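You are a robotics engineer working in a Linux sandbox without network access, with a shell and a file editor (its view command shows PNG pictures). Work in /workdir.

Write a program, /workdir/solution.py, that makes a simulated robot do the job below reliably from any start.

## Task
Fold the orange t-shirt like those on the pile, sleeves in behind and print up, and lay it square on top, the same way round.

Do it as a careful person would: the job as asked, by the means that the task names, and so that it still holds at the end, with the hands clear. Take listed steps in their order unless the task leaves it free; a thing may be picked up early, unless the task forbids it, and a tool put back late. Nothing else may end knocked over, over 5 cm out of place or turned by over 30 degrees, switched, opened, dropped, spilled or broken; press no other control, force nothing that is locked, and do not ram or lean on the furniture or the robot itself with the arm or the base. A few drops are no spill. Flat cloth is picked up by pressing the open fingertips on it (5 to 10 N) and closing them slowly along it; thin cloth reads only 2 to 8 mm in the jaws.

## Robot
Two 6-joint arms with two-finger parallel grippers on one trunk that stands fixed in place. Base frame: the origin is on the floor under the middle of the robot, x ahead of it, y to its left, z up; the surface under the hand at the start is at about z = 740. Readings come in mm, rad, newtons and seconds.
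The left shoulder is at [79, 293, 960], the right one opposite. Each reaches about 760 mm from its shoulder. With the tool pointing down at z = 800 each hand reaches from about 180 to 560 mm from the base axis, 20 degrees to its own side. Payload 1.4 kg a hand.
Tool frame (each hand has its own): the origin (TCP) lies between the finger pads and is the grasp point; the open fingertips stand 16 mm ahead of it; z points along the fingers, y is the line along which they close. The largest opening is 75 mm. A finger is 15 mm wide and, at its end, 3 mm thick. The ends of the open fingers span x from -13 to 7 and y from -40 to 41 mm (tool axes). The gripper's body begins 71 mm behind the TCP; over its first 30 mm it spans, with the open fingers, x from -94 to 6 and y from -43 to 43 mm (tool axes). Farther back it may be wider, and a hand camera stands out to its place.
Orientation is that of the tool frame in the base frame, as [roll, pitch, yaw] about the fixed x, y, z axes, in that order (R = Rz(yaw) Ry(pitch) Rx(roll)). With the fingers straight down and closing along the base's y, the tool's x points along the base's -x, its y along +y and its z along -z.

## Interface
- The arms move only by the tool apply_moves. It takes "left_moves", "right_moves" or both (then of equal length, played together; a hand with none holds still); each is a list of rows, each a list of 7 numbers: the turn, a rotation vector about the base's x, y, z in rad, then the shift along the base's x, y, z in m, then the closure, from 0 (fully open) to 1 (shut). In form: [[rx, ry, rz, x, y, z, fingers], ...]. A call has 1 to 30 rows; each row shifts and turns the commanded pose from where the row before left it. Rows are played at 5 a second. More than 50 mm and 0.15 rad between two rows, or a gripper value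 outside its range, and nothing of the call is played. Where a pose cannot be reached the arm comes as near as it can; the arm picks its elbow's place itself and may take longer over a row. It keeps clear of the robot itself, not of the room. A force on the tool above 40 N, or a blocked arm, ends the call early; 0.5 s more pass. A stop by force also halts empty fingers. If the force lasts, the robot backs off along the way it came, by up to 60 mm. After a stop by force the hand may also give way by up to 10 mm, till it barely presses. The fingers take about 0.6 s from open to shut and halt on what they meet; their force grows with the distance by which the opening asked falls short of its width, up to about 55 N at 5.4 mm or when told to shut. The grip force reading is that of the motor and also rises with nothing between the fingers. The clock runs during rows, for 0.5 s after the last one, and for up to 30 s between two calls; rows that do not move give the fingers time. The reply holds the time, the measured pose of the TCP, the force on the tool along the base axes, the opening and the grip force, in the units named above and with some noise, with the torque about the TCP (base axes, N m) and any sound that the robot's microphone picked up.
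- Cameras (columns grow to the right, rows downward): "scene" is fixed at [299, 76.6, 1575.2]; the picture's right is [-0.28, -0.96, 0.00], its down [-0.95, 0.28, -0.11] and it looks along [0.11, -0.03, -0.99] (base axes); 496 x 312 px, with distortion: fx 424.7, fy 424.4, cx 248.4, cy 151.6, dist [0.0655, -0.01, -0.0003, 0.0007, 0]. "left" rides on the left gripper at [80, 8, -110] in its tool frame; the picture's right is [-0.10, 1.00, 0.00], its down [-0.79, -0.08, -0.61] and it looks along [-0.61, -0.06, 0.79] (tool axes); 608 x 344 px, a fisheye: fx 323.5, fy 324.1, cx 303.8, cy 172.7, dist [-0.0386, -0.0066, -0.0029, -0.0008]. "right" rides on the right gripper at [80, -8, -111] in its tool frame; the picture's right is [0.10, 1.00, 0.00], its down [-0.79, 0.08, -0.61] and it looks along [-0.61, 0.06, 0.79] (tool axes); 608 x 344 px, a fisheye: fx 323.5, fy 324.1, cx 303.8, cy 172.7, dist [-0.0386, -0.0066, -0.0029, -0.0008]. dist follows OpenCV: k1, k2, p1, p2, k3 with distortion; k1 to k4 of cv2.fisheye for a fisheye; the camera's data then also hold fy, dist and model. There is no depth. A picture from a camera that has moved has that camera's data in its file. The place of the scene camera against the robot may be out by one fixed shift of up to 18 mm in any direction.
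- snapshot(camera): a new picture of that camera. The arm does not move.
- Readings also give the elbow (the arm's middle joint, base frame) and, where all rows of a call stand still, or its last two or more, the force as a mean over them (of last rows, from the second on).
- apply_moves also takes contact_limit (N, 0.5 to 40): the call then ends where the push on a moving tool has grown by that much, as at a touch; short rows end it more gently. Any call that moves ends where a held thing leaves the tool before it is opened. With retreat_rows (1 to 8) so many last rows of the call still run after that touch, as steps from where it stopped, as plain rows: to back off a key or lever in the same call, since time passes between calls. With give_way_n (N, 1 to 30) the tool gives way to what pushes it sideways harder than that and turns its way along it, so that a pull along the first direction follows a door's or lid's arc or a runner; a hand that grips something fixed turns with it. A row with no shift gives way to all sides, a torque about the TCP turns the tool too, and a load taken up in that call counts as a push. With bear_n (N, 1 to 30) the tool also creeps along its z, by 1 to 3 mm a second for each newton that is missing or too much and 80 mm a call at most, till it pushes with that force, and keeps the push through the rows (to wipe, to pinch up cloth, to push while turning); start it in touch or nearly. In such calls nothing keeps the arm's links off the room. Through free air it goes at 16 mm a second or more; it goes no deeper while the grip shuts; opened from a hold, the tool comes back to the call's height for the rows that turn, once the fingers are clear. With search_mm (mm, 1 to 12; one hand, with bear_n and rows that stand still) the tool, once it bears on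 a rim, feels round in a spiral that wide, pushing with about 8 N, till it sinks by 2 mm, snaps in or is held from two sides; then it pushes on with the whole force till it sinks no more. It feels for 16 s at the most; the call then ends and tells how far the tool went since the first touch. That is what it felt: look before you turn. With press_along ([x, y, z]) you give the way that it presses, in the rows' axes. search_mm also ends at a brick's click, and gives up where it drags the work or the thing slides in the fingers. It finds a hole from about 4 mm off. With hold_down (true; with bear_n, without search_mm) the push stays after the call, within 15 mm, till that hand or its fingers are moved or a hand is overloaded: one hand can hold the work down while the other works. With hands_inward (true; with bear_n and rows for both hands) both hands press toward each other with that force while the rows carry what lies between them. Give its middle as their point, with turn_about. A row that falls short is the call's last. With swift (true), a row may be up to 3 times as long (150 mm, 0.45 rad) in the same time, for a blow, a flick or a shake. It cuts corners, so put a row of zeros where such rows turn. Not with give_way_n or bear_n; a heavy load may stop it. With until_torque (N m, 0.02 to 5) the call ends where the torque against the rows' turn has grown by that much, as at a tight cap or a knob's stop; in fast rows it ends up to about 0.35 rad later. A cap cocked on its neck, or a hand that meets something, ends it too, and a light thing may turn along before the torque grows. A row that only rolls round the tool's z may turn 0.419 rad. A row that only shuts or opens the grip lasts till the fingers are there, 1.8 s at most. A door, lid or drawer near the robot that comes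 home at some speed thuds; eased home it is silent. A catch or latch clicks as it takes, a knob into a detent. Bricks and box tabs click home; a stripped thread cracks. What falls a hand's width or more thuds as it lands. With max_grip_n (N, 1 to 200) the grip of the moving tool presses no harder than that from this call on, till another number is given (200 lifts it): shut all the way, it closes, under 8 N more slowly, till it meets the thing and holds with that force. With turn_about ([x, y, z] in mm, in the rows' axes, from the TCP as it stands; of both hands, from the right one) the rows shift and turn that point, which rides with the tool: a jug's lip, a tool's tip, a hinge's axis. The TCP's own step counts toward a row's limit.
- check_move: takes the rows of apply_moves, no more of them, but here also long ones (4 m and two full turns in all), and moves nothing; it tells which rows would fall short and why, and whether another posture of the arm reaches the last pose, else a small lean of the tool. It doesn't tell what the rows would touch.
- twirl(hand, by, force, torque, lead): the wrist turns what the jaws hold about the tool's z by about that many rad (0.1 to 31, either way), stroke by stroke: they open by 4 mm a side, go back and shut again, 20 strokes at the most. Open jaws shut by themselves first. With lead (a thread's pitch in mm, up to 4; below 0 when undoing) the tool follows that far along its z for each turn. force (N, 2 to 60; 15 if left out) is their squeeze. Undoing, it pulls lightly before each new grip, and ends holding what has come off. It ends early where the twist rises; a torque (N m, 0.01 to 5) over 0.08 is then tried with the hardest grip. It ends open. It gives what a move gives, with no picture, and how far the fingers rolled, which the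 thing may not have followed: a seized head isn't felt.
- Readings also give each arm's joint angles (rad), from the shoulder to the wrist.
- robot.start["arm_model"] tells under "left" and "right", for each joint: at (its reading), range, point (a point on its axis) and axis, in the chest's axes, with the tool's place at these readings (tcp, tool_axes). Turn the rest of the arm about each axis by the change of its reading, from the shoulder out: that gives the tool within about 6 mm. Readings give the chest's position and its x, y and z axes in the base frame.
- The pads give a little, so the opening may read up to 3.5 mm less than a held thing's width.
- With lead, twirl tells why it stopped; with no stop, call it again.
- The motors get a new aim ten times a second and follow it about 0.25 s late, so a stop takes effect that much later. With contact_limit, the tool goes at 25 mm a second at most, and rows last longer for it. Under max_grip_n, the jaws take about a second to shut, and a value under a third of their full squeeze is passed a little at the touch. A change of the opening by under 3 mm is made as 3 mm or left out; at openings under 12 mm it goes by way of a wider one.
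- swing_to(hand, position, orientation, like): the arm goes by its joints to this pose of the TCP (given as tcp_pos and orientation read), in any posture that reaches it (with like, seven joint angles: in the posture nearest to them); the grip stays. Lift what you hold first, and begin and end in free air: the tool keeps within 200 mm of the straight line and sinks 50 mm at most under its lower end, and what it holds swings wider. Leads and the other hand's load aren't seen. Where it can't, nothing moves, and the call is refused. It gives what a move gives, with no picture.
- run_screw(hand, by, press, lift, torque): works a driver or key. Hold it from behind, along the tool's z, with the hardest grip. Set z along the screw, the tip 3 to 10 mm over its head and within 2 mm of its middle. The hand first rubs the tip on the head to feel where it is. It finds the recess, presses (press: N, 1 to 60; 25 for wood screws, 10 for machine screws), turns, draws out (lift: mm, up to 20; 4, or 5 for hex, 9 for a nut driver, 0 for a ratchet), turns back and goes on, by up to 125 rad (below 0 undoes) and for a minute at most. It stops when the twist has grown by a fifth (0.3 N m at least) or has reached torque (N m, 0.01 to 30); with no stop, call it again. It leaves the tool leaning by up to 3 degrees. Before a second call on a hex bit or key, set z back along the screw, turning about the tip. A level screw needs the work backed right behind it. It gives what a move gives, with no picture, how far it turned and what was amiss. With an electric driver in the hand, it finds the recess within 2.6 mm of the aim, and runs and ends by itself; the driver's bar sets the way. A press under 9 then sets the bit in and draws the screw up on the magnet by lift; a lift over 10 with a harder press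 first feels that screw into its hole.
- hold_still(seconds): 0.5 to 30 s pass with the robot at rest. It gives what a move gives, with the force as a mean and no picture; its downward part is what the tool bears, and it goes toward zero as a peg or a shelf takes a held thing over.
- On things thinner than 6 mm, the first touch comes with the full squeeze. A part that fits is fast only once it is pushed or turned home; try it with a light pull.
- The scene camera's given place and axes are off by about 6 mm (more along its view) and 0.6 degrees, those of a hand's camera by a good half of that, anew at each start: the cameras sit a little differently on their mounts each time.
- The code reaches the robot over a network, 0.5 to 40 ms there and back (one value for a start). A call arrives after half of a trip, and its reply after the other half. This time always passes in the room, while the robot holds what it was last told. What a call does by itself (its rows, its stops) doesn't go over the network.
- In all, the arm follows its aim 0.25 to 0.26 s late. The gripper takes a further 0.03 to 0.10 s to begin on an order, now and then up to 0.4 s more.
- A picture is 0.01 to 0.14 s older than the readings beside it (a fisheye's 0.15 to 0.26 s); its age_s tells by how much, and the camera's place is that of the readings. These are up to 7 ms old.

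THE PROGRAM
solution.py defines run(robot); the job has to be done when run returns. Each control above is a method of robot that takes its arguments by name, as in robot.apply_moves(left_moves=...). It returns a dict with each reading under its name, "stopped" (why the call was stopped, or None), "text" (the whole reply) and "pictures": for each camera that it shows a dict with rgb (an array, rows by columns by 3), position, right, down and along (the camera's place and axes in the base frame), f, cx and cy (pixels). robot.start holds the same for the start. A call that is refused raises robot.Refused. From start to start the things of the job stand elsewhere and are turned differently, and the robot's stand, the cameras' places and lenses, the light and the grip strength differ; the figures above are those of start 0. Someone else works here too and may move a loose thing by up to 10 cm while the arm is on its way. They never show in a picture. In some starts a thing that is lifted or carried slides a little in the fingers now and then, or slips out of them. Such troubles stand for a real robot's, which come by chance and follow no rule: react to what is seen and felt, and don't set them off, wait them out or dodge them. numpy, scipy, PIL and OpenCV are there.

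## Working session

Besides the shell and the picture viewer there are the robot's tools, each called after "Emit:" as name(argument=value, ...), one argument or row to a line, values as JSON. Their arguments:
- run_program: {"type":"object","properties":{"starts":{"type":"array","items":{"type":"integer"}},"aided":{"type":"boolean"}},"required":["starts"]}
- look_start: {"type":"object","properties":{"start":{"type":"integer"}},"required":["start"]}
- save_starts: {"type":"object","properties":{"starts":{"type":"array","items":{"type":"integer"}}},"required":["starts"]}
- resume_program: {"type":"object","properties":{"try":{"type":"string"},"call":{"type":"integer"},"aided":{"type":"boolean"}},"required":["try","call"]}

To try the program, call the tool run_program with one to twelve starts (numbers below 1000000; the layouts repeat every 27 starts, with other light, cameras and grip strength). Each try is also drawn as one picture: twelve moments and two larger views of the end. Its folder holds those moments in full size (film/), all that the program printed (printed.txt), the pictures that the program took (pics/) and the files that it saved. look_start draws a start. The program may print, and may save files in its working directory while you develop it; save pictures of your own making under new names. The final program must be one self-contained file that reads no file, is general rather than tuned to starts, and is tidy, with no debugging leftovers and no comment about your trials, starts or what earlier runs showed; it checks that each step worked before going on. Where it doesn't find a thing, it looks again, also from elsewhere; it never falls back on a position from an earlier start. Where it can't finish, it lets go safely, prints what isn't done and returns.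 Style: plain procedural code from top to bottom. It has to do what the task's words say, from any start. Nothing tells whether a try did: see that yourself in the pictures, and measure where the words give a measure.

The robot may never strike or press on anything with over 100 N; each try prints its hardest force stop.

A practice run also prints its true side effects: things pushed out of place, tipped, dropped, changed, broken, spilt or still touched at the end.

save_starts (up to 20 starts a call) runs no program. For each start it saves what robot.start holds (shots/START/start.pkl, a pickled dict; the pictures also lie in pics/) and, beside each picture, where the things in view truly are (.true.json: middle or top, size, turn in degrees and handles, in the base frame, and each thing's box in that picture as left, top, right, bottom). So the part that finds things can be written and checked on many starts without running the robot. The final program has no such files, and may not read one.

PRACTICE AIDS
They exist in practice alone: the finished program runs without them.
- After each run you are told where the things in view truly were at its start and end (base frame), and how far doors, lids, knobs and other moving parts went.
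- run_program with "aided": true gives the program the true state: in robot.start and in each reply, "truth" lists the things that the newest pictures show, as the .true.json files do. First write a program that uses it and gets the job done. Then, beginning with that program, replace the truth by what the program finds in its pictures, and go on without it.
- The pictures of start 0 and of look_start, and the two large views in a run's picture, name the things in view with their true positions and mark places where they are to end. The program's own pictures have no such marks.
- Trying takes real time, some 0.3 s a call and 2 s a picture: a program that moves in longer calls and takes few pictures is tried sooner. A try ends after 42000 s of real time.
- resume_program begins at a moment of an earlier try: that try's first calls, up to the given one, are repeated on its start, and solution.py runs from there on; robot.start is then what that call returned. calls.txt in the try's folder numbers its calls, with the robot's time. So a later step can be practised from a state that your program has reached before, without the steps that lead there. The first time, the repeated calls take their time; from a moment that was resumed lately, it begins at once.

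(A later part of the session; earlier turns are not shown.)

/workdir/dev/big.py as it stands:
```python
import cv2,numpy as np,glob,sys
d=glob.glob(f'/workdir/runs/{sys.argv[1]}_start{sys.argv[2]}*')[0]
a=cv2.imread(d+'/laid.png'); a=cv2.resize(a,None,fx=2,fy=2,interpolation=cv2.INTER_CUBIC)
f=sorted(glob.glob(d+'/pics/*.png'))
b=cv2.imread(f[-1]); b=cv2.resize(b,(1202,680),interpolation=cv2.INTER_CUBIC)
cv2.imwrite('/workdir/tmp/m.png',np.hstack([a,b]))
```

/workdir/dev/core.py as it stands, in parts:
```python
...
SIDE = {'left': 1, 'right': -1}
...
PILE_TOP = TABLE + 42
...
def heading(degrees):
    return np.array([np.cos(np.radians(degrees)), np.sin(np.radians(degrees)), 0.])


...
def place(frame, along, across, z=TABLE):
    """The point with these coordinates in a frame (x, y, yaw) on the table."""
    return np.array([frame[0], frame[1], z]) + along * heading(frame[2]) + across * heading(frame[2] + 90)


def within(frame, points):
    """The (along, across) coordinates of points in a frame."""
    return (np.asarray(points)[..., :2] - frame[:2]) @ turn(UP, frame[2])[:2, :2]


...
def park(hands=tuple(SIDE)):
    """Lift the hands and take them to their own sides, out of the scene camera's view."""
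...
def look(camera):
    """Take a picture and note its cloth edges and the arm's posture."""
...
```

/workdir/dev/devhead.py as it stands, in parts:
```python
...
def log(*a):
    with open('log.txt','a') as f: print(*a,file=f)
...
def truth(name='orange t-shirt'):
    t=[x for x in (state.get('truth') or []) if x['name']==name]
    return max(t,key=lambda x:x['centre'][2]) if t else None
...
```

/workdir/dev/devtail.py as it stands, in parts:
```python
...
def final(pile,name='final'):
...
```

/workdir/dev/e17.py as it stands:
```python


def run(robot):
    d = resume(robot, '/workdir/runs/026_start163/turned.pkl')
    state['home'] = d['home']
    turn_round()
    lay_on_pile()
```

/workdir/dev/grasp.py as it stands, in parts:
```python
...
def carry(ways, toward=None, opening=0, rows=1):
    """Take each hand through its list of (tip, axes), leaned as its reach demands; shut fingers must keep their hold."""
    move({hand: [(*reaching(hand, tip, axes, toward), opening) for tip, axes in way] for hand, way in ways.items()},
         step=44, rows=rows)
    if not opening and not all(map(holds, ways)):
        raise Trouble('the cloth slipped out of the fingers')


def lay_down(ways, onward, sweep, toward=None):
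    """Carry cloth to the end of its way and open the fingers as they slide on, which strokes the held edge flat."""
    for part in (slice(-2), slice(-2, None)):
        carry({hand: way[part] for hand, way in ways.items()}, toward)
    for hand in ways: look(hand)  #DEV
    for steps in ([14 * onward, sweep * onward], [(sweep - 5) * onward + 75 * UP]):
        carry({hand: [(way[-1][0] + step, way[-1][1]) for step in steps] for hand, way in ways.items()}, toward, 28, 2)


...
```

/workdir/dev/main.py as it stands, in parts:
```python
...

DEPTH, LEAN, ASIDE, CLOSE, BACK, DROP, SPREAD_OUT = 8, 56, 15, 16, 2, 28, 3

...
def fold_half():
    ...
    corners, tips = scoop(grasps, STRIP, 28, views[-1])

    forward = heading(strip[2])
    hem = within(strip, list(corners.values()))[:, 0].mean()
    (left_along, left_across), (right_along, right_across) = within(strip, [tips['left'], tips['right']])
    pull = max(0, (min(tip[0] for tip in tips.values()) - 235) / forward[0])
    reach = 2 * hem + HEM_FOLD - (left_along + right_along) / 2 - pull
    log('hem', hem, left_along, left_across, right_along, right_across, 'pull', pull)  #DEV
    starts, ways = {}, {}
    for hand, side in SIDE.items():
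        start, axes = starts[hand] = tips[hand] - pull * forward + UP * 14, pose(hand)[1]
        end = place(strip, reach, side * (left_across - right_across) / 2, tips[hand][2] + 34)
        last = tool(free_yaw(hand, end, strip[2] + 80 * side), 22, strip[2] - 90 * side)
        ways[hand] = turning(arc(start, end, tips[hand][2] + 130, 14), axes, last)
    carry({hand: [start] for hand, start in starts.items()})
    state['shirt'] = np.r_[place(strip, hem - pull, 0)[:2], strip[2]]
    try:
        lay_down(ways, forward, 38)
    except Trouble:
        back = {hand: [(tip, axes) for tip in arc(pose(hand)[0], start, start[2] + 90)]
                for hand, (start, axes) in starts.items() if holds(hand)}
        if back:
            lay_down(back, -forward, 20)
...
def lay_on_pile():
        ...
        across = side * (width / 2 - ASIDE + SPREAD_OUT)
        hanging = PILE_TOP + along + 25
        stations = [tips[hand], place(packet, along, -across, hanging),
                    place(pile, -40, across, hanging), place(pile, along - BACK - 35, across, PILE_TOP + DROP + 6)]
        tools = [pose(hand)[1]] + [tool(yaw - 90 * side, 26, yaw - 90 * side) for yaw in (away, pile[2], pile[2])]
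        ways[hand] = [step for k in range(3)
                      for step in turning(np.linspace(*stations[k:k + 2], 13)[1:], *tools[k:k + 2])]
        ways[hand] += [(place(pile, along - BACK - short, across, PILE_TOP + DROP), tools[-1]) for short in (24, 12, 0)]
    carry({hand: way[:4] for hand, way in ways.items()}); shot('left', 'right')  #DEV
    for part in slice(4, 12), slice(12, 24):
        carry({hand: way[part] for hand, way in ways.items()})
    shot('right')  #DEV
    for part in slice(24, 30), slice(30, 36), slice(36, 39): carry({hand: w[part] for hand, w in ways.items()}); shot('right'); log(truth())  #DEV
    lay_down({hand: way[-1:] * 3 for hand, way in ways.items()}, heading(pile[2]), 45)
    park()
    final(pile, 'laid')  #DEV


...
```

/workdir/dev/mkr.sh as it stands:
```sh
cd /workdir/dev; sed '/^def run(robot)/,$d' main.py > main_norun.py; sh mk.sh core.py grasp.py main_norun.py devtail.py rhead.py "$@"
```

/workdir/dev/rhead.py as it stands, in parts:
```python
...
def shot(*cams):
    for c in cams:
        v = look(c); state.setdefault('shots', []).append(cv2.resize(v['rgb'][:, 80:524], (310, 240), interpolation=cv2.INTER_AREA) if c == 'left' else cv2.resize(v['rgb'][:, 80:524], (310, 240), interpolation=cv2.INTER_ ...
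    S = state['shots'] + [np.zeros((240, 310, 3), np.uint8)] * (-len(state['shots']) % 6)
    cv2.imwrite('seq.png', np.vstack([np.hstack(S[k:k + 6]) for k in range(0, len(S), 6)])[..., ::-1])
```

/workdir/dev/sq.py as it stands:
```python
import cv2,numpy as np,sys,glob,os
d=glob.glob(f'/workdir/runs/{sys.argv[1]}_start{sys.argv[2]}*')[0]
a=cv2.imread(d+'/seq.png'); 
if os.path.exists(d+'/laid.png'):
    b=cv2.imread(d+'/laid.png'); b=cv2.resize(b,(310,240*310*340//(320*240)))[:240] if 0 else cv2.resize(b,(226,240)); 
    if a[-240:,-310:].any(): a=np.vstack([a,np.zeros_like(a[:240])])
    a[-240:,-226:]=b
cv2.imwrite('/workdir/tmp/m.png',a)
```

Emit:
resume_program(
  try="026_start163",
  call=160,
  aided=true,
)

```text
start 163: the program ran to its end; ended at 262 s after 65 calls; force stops 0; side effects: stall pile was pushed out of place; picture: runs/033_start163/film.png
truly, at the start (base frame, mm): orange t-shirt middle [456.0, -15.0, 742.0], its own corners (two of the hem, then the upper outer ends) [[227.0, -185.0, 742.0], [222.0, 148.0, 742.0], [567.0, 239.0, 743.0], [574.0, -266.0, 743.0]], the middle of its top edge [659.0, -12.0, 742.0], 100% lying open; folded orange t-shirt middle [452.0, -388.0, 771.0], turned -83.0 degrees; folded orange t-shirt middle [464.0, -379.0, 750.0], turned -86.0 degrees
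truly, at the end (base frame, mm): orange t-shirt middle [388.0, -144.0, 791.0], its own corners (two of the hem, then the upper outer ends) [[436.0, -8.0, 795.0], [510.0, -216.0, 767.0], [427.0, -114.0, 787.0], [407.0, -160.0, 790.0]], the middle of its top edge [487.0, -106.0, 784.0], 31% lying open; folded orange t-shirt middle [391.0, -125.0, 771.0], turned -72.0 degrees; folded orange t-shirt middle [401.0, -121.0, 750.0], turned -74.0 degrees
```

```bash
cd /workdir/runs; sed -n '/KEEP turned call 183/,$p' 033_start163/log.txt | cut -c1-330; python3 /workdir/dev/sq.py 033 163; cp /workdir/tmp/m.png /workdir/tmp/m2.png; python3 /workdir/dev/big.py 033 163
```

```text
KEEP turned call 183
depth 15.0
 c184 clasp t=225/164 |l [406 212 857] e=[-2  1  1] re=1 tilt=57 op=36.9 |r [430  55 855] e=[ 4 -7 -1] re=1 tilt=56 op=36.9
 c185 clasp t=226/165 |l [408 211 819] e=[-1  0  0] re=0 tilt=56 op=36.9 |r [425  62 818] e=[-1  1 -2] re=1 tilt=55 op=36.9
 c186 clasp t=226/166 |l [406 212 801] e=[-3  1 -2] re=1 tilt=55 op=36.9 |r [427  64 805] e=[0 3 1] re=0 tilt=56 op=36.9
   offset left -7.579156841763361
   offset left 3.1839943008663996
   offset left -1.3117443611656343
   offset left 1.199298882172322
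   offset right -19.849398862835173
   offset right -16.82686858292276
   offset right 9.172942669380541
   offset right -1.8745001533199392
 c190 clasp t=228/173 |l [418 217 772] e=[1 0 0] re=0 tilt=56 op=36.9 |r [436  80 772] e=[ 2 -1  1] re=0 tilt=56 op=36.9
 c191 clasp t=229/189 |l [419 217 763] e=[ 1  0 -9] re=1 tilt=57 op=36.9 |r [439  84 766] e=[ 2  4 -6] re=2 tilt=58 op=36.9
 c194 push t=231/215 |l [440 217 763] e=[-6 -3  0] re=1 tilt=58 op=36.9 |r [465  93 766] e=[0 5 0] re=2 tilt=59 op=36.9
   creep [('left', 21, 27, [-14.4, -1.2, 10.3]), ('right', 27, 27, [-3.6, -2.1, 3.4])]
 c195 push t=232/229 |l [444 217 763] e=[5 0 0] re=0 tilt=58 op=36.9 |r [467  93 766] e=[2 0 0] re=0 tilt=59 op=36.9
   creep [('left', 25, 26, [-5.9, 0.1, 6.0]), ('right', 29, 27, [-2.0, -3.5, 4.7])]
 c198 clasp t=234/254 |l [457 222 751] e=[  7  -1 -12] re=1 tilt=59 op=8.1 |r [471  91 753] e=[ -3   2 -13] re=1 tilt=59 op=6.8
   held left [ 38. -20.] 8.1
   held right [34. 25.] 6.8
pinch left 167 -77
pinch right 170 55
 c201 lay_on_pile t=236/287 |l [450 223 812] e=[ -7  -2 -13] re=2 tilt=41 op=7.8 |r [468  80 807] e=[ -4   0 -21] re=3 tilt=41 op=4.4
 c204 lay_on_pile t=238/325 |l [458 227 978] e=[ 2 -6  4] re=1 tilt=27 op=7.3 |r [475  69 975] e=[ 1 10 -2] re=1 tilt=36 op=4.2
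 c205 lay_on_pile t=241/357 |l [ 227 -107  983] e=[  7 -10   9] re=4 tilt=30 op=7.3 |r [ 279 -263  988] e=[ 3 -1 11] re=3 tilt=28 op=4.2
 c207 lay_on_pile t=243/382 |l [301 -78 903] e=[ 1 -9  8] re=2 tilt=27 op=7.3 |r [ 349 -236  895] e=[-9 -3 -1] re=1 tilt=27 op=4.2
{'name': 'orange t-shirt', 'centre': [300.0, -162.0, 816.0], 'corners': [[233.0, -77.0, 774.0], [263.0, -265.0, 759.0], [359.0, -267.0, 886.0], [310.0, -51.0, 865.0]], 'top_z': 911.0, 'own_corners': [[301.0, -76.0, 901.0], [349.0, -248.0, 902.0], [323.0, -127.0, 829.0], [317.0, -172.0, 806.0]], 'lies_open': 0.15, 'neck': [318.0,
 c209 lay_on_pile t=245/413 |l [381 -44 815] e=[ 2 -2 -1] re=1 tilt=26 op=7.3 |r [ 438 -200  818] e=[-2  5  2] re=1 tilt=26 op=4.2
{'name': 'orange t-shirt', 'centre': [340.0, -144.0, 795.0], 'corners': [[240.0, -76.0, 782.0], [280.0, -262.0, 796.0], [447.0, -232.0, 809.0], [394.0, -22.0, 815.0]], 'top_z': 833.0, 'own_corners': [[382.0, -41.0, 815.0], [437.0, -212.0, 825.0], [362.0, -108.0, 786.0], [342.0, -157.0, 791.0]], 'lies_open': 0.26, 'neck': [403.0,
 c211 lay_on_pile t=246/439 |l [415 -32 812] e=[ 3 -2  2] re=1 tilt=27 op=7.3 |r [ 474 -189  811] e=[1 5 1] re=0 tilt=26 op=4.2
{'name': 'orange t-shirt', 'centre': [375.0, -135.0, 796.0], 'corners': [[263.0, -76.0, 795.0], [325.0, -254.0, 815.0], [484.0, -220.0, 802.0], [427.0, -11.0, 811.0]], 'top_z': 829.0, 'own_corners': [[416.0, -30.0, 812.0], [474.0, -201.0, 817.0], [394.0, -98.0, 787.0], [378.0, -146.0, 791.0]], 'lies_open': 0.27, 'neck': [439.0, 
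 c213 lay_down t=247/458 |l [415 -32 811] e=[ 2 -2  1] re=1 tilt=27 op=7.3 |r [ 475 -189  811] e=[1 4 1] re=0 tilt=26 op=4.2
 c214 lay_down t=248/476 |l [415 -32 811] e=[ 2 -2  1] re=1 tilt=26 op=7.3 |r [ 474 -191  811] e=[0 3 1] re=0 tilt=26 op=4.2
 c217 lay_down t=249/502 |l [439  24 792] e=[-17  39 -18] re=9 tilt=17 op=27.6 |r [ 523 -207  806] e=[  7 -28  -4] re=5 tilt=21 op=28.3
 c218 lay_down t=250/517 |l [453 -12 872] e=[  3   5 -13] re=2 tilt=25 op=27.6 |r [ 514 -186  873] e=[  3  -6 -12] re=1 tilt=25 op=28.3
 c219 park t=255/535 |l [279 435 939] e=[-1 -5  9] re=2 tilt=1 op=74.6 |r [ 283 -436  937] e=[3 4 7] re=1 tilt=0 op=74.9
 c220 look_at t=257/538 |r [ 257 -177 1012] e=[-4 -1  1] re=1 tilt=3 op=74.9
{'name': 'orange t-shirt', 'centre': [388.0, -144.0, 791.0], 'corners': [[274.0, -88.0, 803.0], [327.0, -265.0, 789.0], [512.0, -223.0, 760.0], [425.0, 10.0, 784.0]], 'top_z': 826.0, 'own_corners': [[436.0, -8.0, 795.0], [510.0, -216.0, 767.0], [427.0, -114.0, 787.0], [407.0, -160.0, 790.0]], 'lies_open': 0.31, 'neck': [487.0, -
PILE now in seen frame [-2.  7.] -1.1 771.0
RESULT corners [[15, 71], [10, -113], [199, -131], [189, 118]] own [[193, 97], [200, -123], [152, -1], [119, -38]] neck [212. -12.] top 826.0
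 c223 look_at t=261/545 |r [342 -62 960] e=[-2 -5  2] re=1 tilt=1 op=74.9
```

View /workdir/tmp/m2.png

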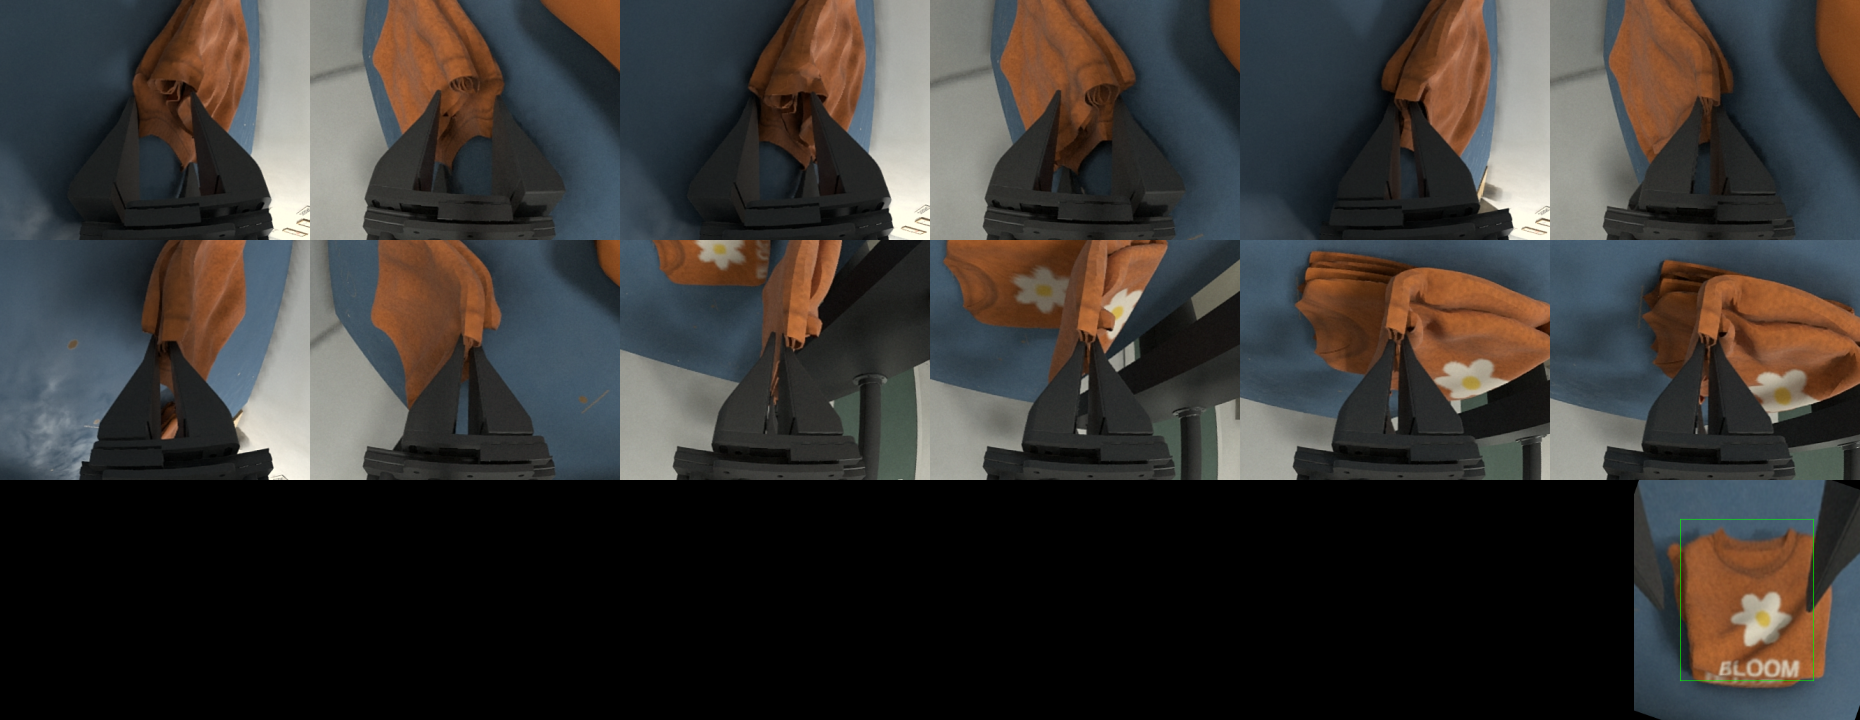

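View /workdir/tmp/m.png

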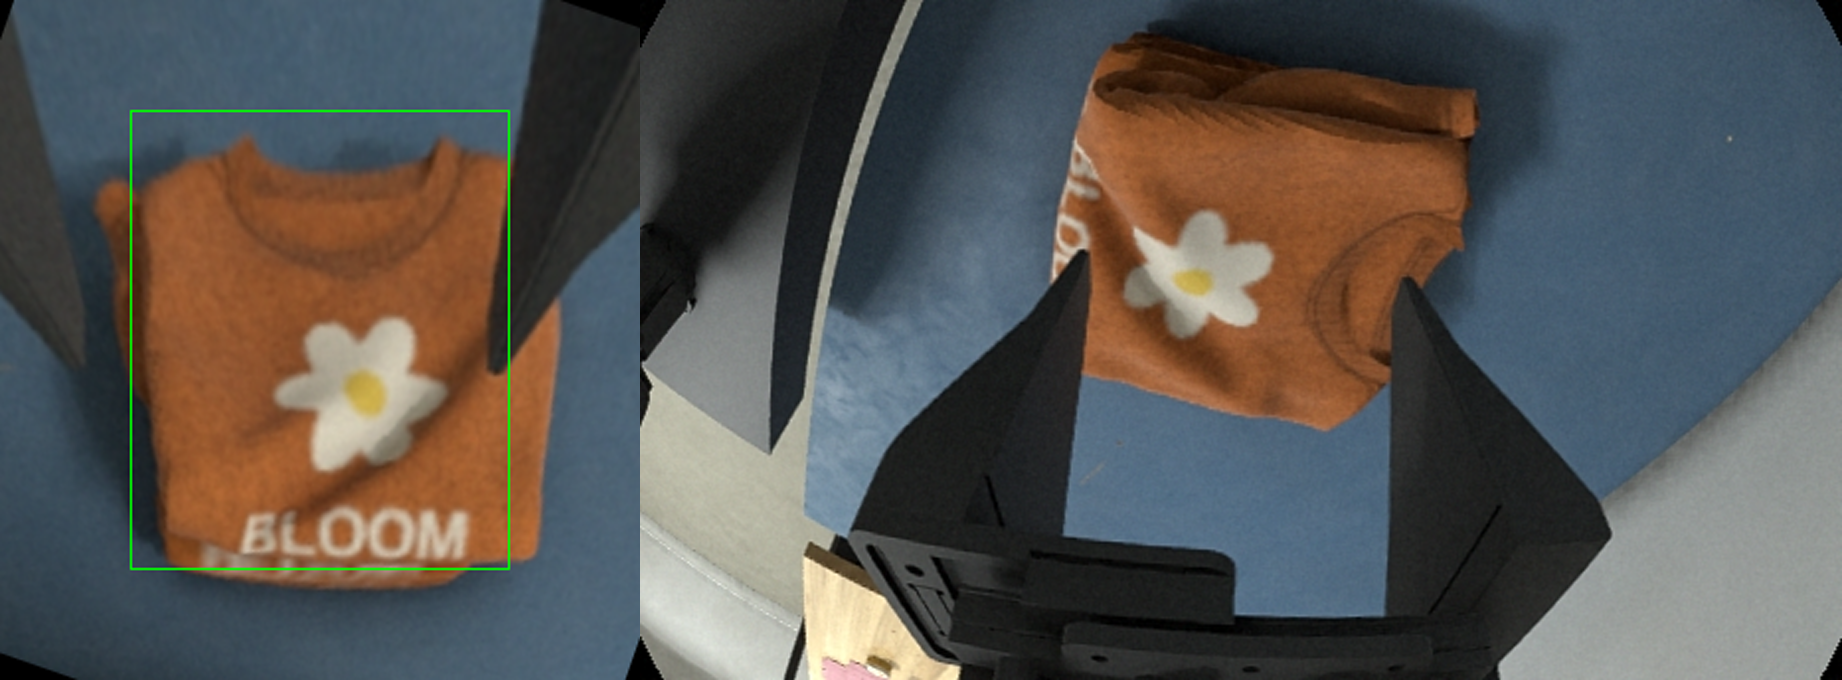

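```bash
cd /workdir/dev
python3 - <<'E'
m=open('main.py').read()
m=m.replace("= 8, 56, 15, 16, 2, 28, 3","= 8, 56, 8, 14, 2, 28, 3")
m=m.replace("""    ways = {}
    for hand, side in SIDE.items():
        along, across = within(packet, tips[hand])
        log('pinch', hand, round(along), round(across))  #DEV
        across = side * (width / 2 - ASIDE + SPREAD_OUT)
        hanging = PILE_TOP + along + 25
        stations = [tips[hand], place(packet, along, -across, hanging),""","""    ways, apart = {}, within(packet, tips['right'])[1] - within(packet, tips['left'])[1]
    for hand, side in SIDE.items():
        along, across = within(packet, tips[hand])[0], side * (apart / 2 + SPREAD_OUT)
        log('pinch', hand, within(packet, tips[hand]).round())  #DEV
        hanging = PILE_TOP + along + 25
        stations = [tips[hand], place(packet, along, -across, hanging),""")
old=m[m.index("    carry({hand: way[:4] for hand, way in ways.items()}); shot"):m.index("    park()\n    final(pile, 'laid')")]
new='''    carry({hand: way[:12] for hand, way in ways.items()}); shot('left', 'right')  #DEV
    lay_down({hand: way[12:] for hand, way in ways.items()}, heading(pile[2]), 45)
'''
m=m.replace(old,new)
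open('main.py','w').write(m)
s=open('grasp.py').read()
s=s.replace("    for hand in ways: look(hand)  #DEV\n","    if len(ways) > 1: shot(*ways); log(truth())  #DEV\n")
open('grasp.py','w').write(s)
E
sh mkr.sh e17.py; rm -f /workdir/tmp/m.png /workdir/tmp/m2.png
```

```text
(no output)
```

Emit:
resume_program(
  try="026_start163",
  call=160,
  aided=true,
)

```text
start 163: the program ran to its end; ended at 260 s after 57 calls; force stops 1, the hardest at 40 N; side effects: stall pile was pushed out of place; picture: runs/034_start163/film.png
truly, at the start (base frame, mm): orange t-shirt middle [456.0, -15.0, 742.0], its own corners (two of the hem, then the upper outer ends) [[227.0, -185.0, 742.0], [222.0, 148.0, 742.0], [567.0, 239.0, 743.0], [574.0, -266.0, 743.0]], the middle of its top edge [659.0, -12.0, 742.0], 100% lying open; folded orange t-shirt middle [452.0, -388.0, 771.0], turned -83.0 degrees; folded orange t-shirt middle [464.0, -379.0, 750.0], turned -86.0 degrees
truly, at the end (base frame, mm): orange t-shirt middle [385.0, -139.0, 794.0], its own corners (two of the hem, then the upper outer ends) [[456.0, -34.0, 791.0], [510.0, -177.0, 788.0], [373.0, -122.0, 786.0], [383.0, -157.0, 791.0]], the middle of its top edge [480.0, -97.0, 788.0], 29% lying open; folded orange t-shirt middle [391.0, -125.0, 771.0], turned -72.0 degrees; folded orange t-shirt middle [401.0, -121.0, 750.0], turned -74.0 degrees
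```

```bash
cd /workdir/runs; sed -n '/KEEP turned call 183/,$p' 034_start163/log.txt | grep -v offset | cut -c1-330; python3 /workdir/dev/sq.py 034 163; cp /workdir/tmp/m.png /workdir/tmp/m2.png; python3 /workdir/dev/big.py 034 163; python3 -c "
import cv2,numpy as np
a=cv2.imread('/workdir/tmp/m2.png');b=cv2.imread('/workdir/tmp/m.png'); b=cv2.resize(b,(a.shape[1],b.shape[0]*a.shape[1]//b.shape[1])); cv2.imwrite('/workdir/tmp/m.png',np.vstack([a,b]))"
```

```text
KEEP turned call 183
depth 15.748067380129875
 c184 clasp t=225/168 |l [407 221 857] e=[-2  0  1] re=0 tilt=56 op=36.9 |r [432  51 856] e=[ 3 -5  1] re=0 tilt=56 op=36.9
 c185 clasp t=226/169 |l [409 220 821] e=[-1  0  1] re=0 tilt=56 op=36.9 |r [427  57 817] e=[-1  0 -3] re=1 tilt=55 op=36.9
 c186 clasp t=227/170 |l [408 221 801] e=[-2  0 -2] re=0 tilt=56 op=36.9 |r [428  59 806] e=[0 2 2] re=0 tilt=56 op=36.9
 c190 clasp t=228/177 |l [422 226 772] e=[0 1 0] re=1 tilt=56 op=36.9 |r [439  75 772] e=[ 2 -2  0] re=0 tilt=56 op=36.9
 c191 clasp t=230/192 |l [424 226 763] e=[ 1  0 -9] re=1 tilt=57 op=36.9 |r [440  77 764] e=[ 1  2 -8] re=1 tilt=57 op=36.9
 c194 push t=232/219 |l [442 226 765] e=[-10  -4   2] re=1 tilt=57 op=36.9 |r [462  88 766] e=[-6  8  1] re=1 tilt=58 op=36.9
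   !! stopped in row 6 (left hand): the force on the tool passed its limit at 40 N (the readings are from after the stop); the commanded pose is now the measured one
   creep [('left', 18, 18, [0.4, -0.6, 0.4]), ('right', 23, 23, [-0.5, 1.3, -0.7])]
 c195 push t=233/233 |l [446 226 763] e=[-3 -1 -2] re=1 tilt=58 op=36.9
   creep [('left', 22, 26, [-5.1, -0.7, 6.7]), ('right', 23, 23, [0.0, 1.9, 0.0])]
 c196 push t=234/250 |l [449 225 764] e=[ 3 -1  1] re=0 tilt=58 op=36.9 |r [461  89 765] e=[ 0  1 -1] re=0 tilt=58 op=36.9
   creep [('left', 25, 26, [-1.3, -1.4, 4.1]), ('right', 23, 23, [-3.9, -3.7, 4.6])]
 c199 clasp t=236/288 |l [457 229 753] e=[  4  -2 -11] re=1 tilt=59 op=7.3 |r [464  87 755] e=[ -2   3 -10] re=1 tilt=59 op=8.6
   held left [ 32. -13.] 7.3
   held right [26. 21.] 8.6
pinch left [169. -83.]
pinch right [179.  59.]
 c202 lay_on_pile t=239/341 |l [455 222 968] e=[-3  1 -8] re=2 tilt=26 op=6.8 |r [467  72 963] e=[  1  -1 -23] re=2 tilt=36 op=8.3
 c205 lay_down t=245/443 |l [391 -53 815] e=[-6 -4  5] re=2 tilt=27 op=6.8 |r [ 451 -191  825] e=[-4 -5 15] re=1 tilt=27 op=8.3
 c206 lay_down t=246/463 |l [420 -44 812] e=[ 0 -3  2] re=1 tilt=27 op=6.8 |r [ 479 -178  812] e=[2 0 2] re=1 tilt=27 op=8.3
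{'name': 'orange t-shirt', 'centre': [382.0, -140.0, 796.0], 'corners': [[271.0, -83.0, 803.0], [331.0, -263.0, 793.0], [488.0, -212.0, 791.0], [414.0, -9.0, 794.0]], 'top_z': 828.0, 'own_corners': [[422.0, -48.0, 817.0], [478.0, -188.0, 818.0], [373.0, -122.0, 786.0], [381.0, -157.0, 791.0]], 'lies_open': 0.25, 'neck': [442.0, 
 c209 lay_down t=248/491 |l [467 -19 803] e=[ 4  8 -7] re=3 tilt=24 op=27.8 |r [ 522 -163  811] e=[2 0 1] re=1 tilt=26 op=28.6
 c210 lay_down t=248/502 |l [459 -23 869] e=[  1   5 -16] re=2 tilt=24 op=27.8 |r [ 514 -164  870] e=[ -1   1 -15] re=1 tilt=26 op=28.6
 c211 park t=253/508 |l [279 435 942] e=[-1 -5 12] re=2 tilt=2 op=72.8 |r [ 283 -438  937] e=[3 2 7] re=1 tilt=1 op=74.9
 c212 look_at t=255/511 |r [ 257 -177 1015] e=[-3  0  4] re=1 tilt=4 op=74.9
{'name': 'orange t-shirt', 'centre': [385.0, -139.0, 794.0], 'corners': [[270.0, -83.0, 802.0], [331.0, -263.0, 793.0], [520.0, -192.0, 797.0], [447.0, -1.0, 792.0]], 'top_z': 819.0, 'own_corners': [[456.0, -34.0, 791.0], [510.0, -177.0, 788.0], [373.0, -122.0, 786.0], [383.0, -157.0, 791.0]], 'lies_open': 0.29, 'neck': [480.0, 
PILE now in seen frame [-2.  7.] -1.1 771.0
RESULT corners [[12, 77], [15, -113], [216, -104], [206, 101]] own [[204, 66], [212, -86], [98, 8], [97, -28]] neck [208.  -1.] top 819.0
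 c215 look_at t=259/518 |r [343 -64 958] e=[ 0 -7  0] re=1 tilt=1 op=74.9
```

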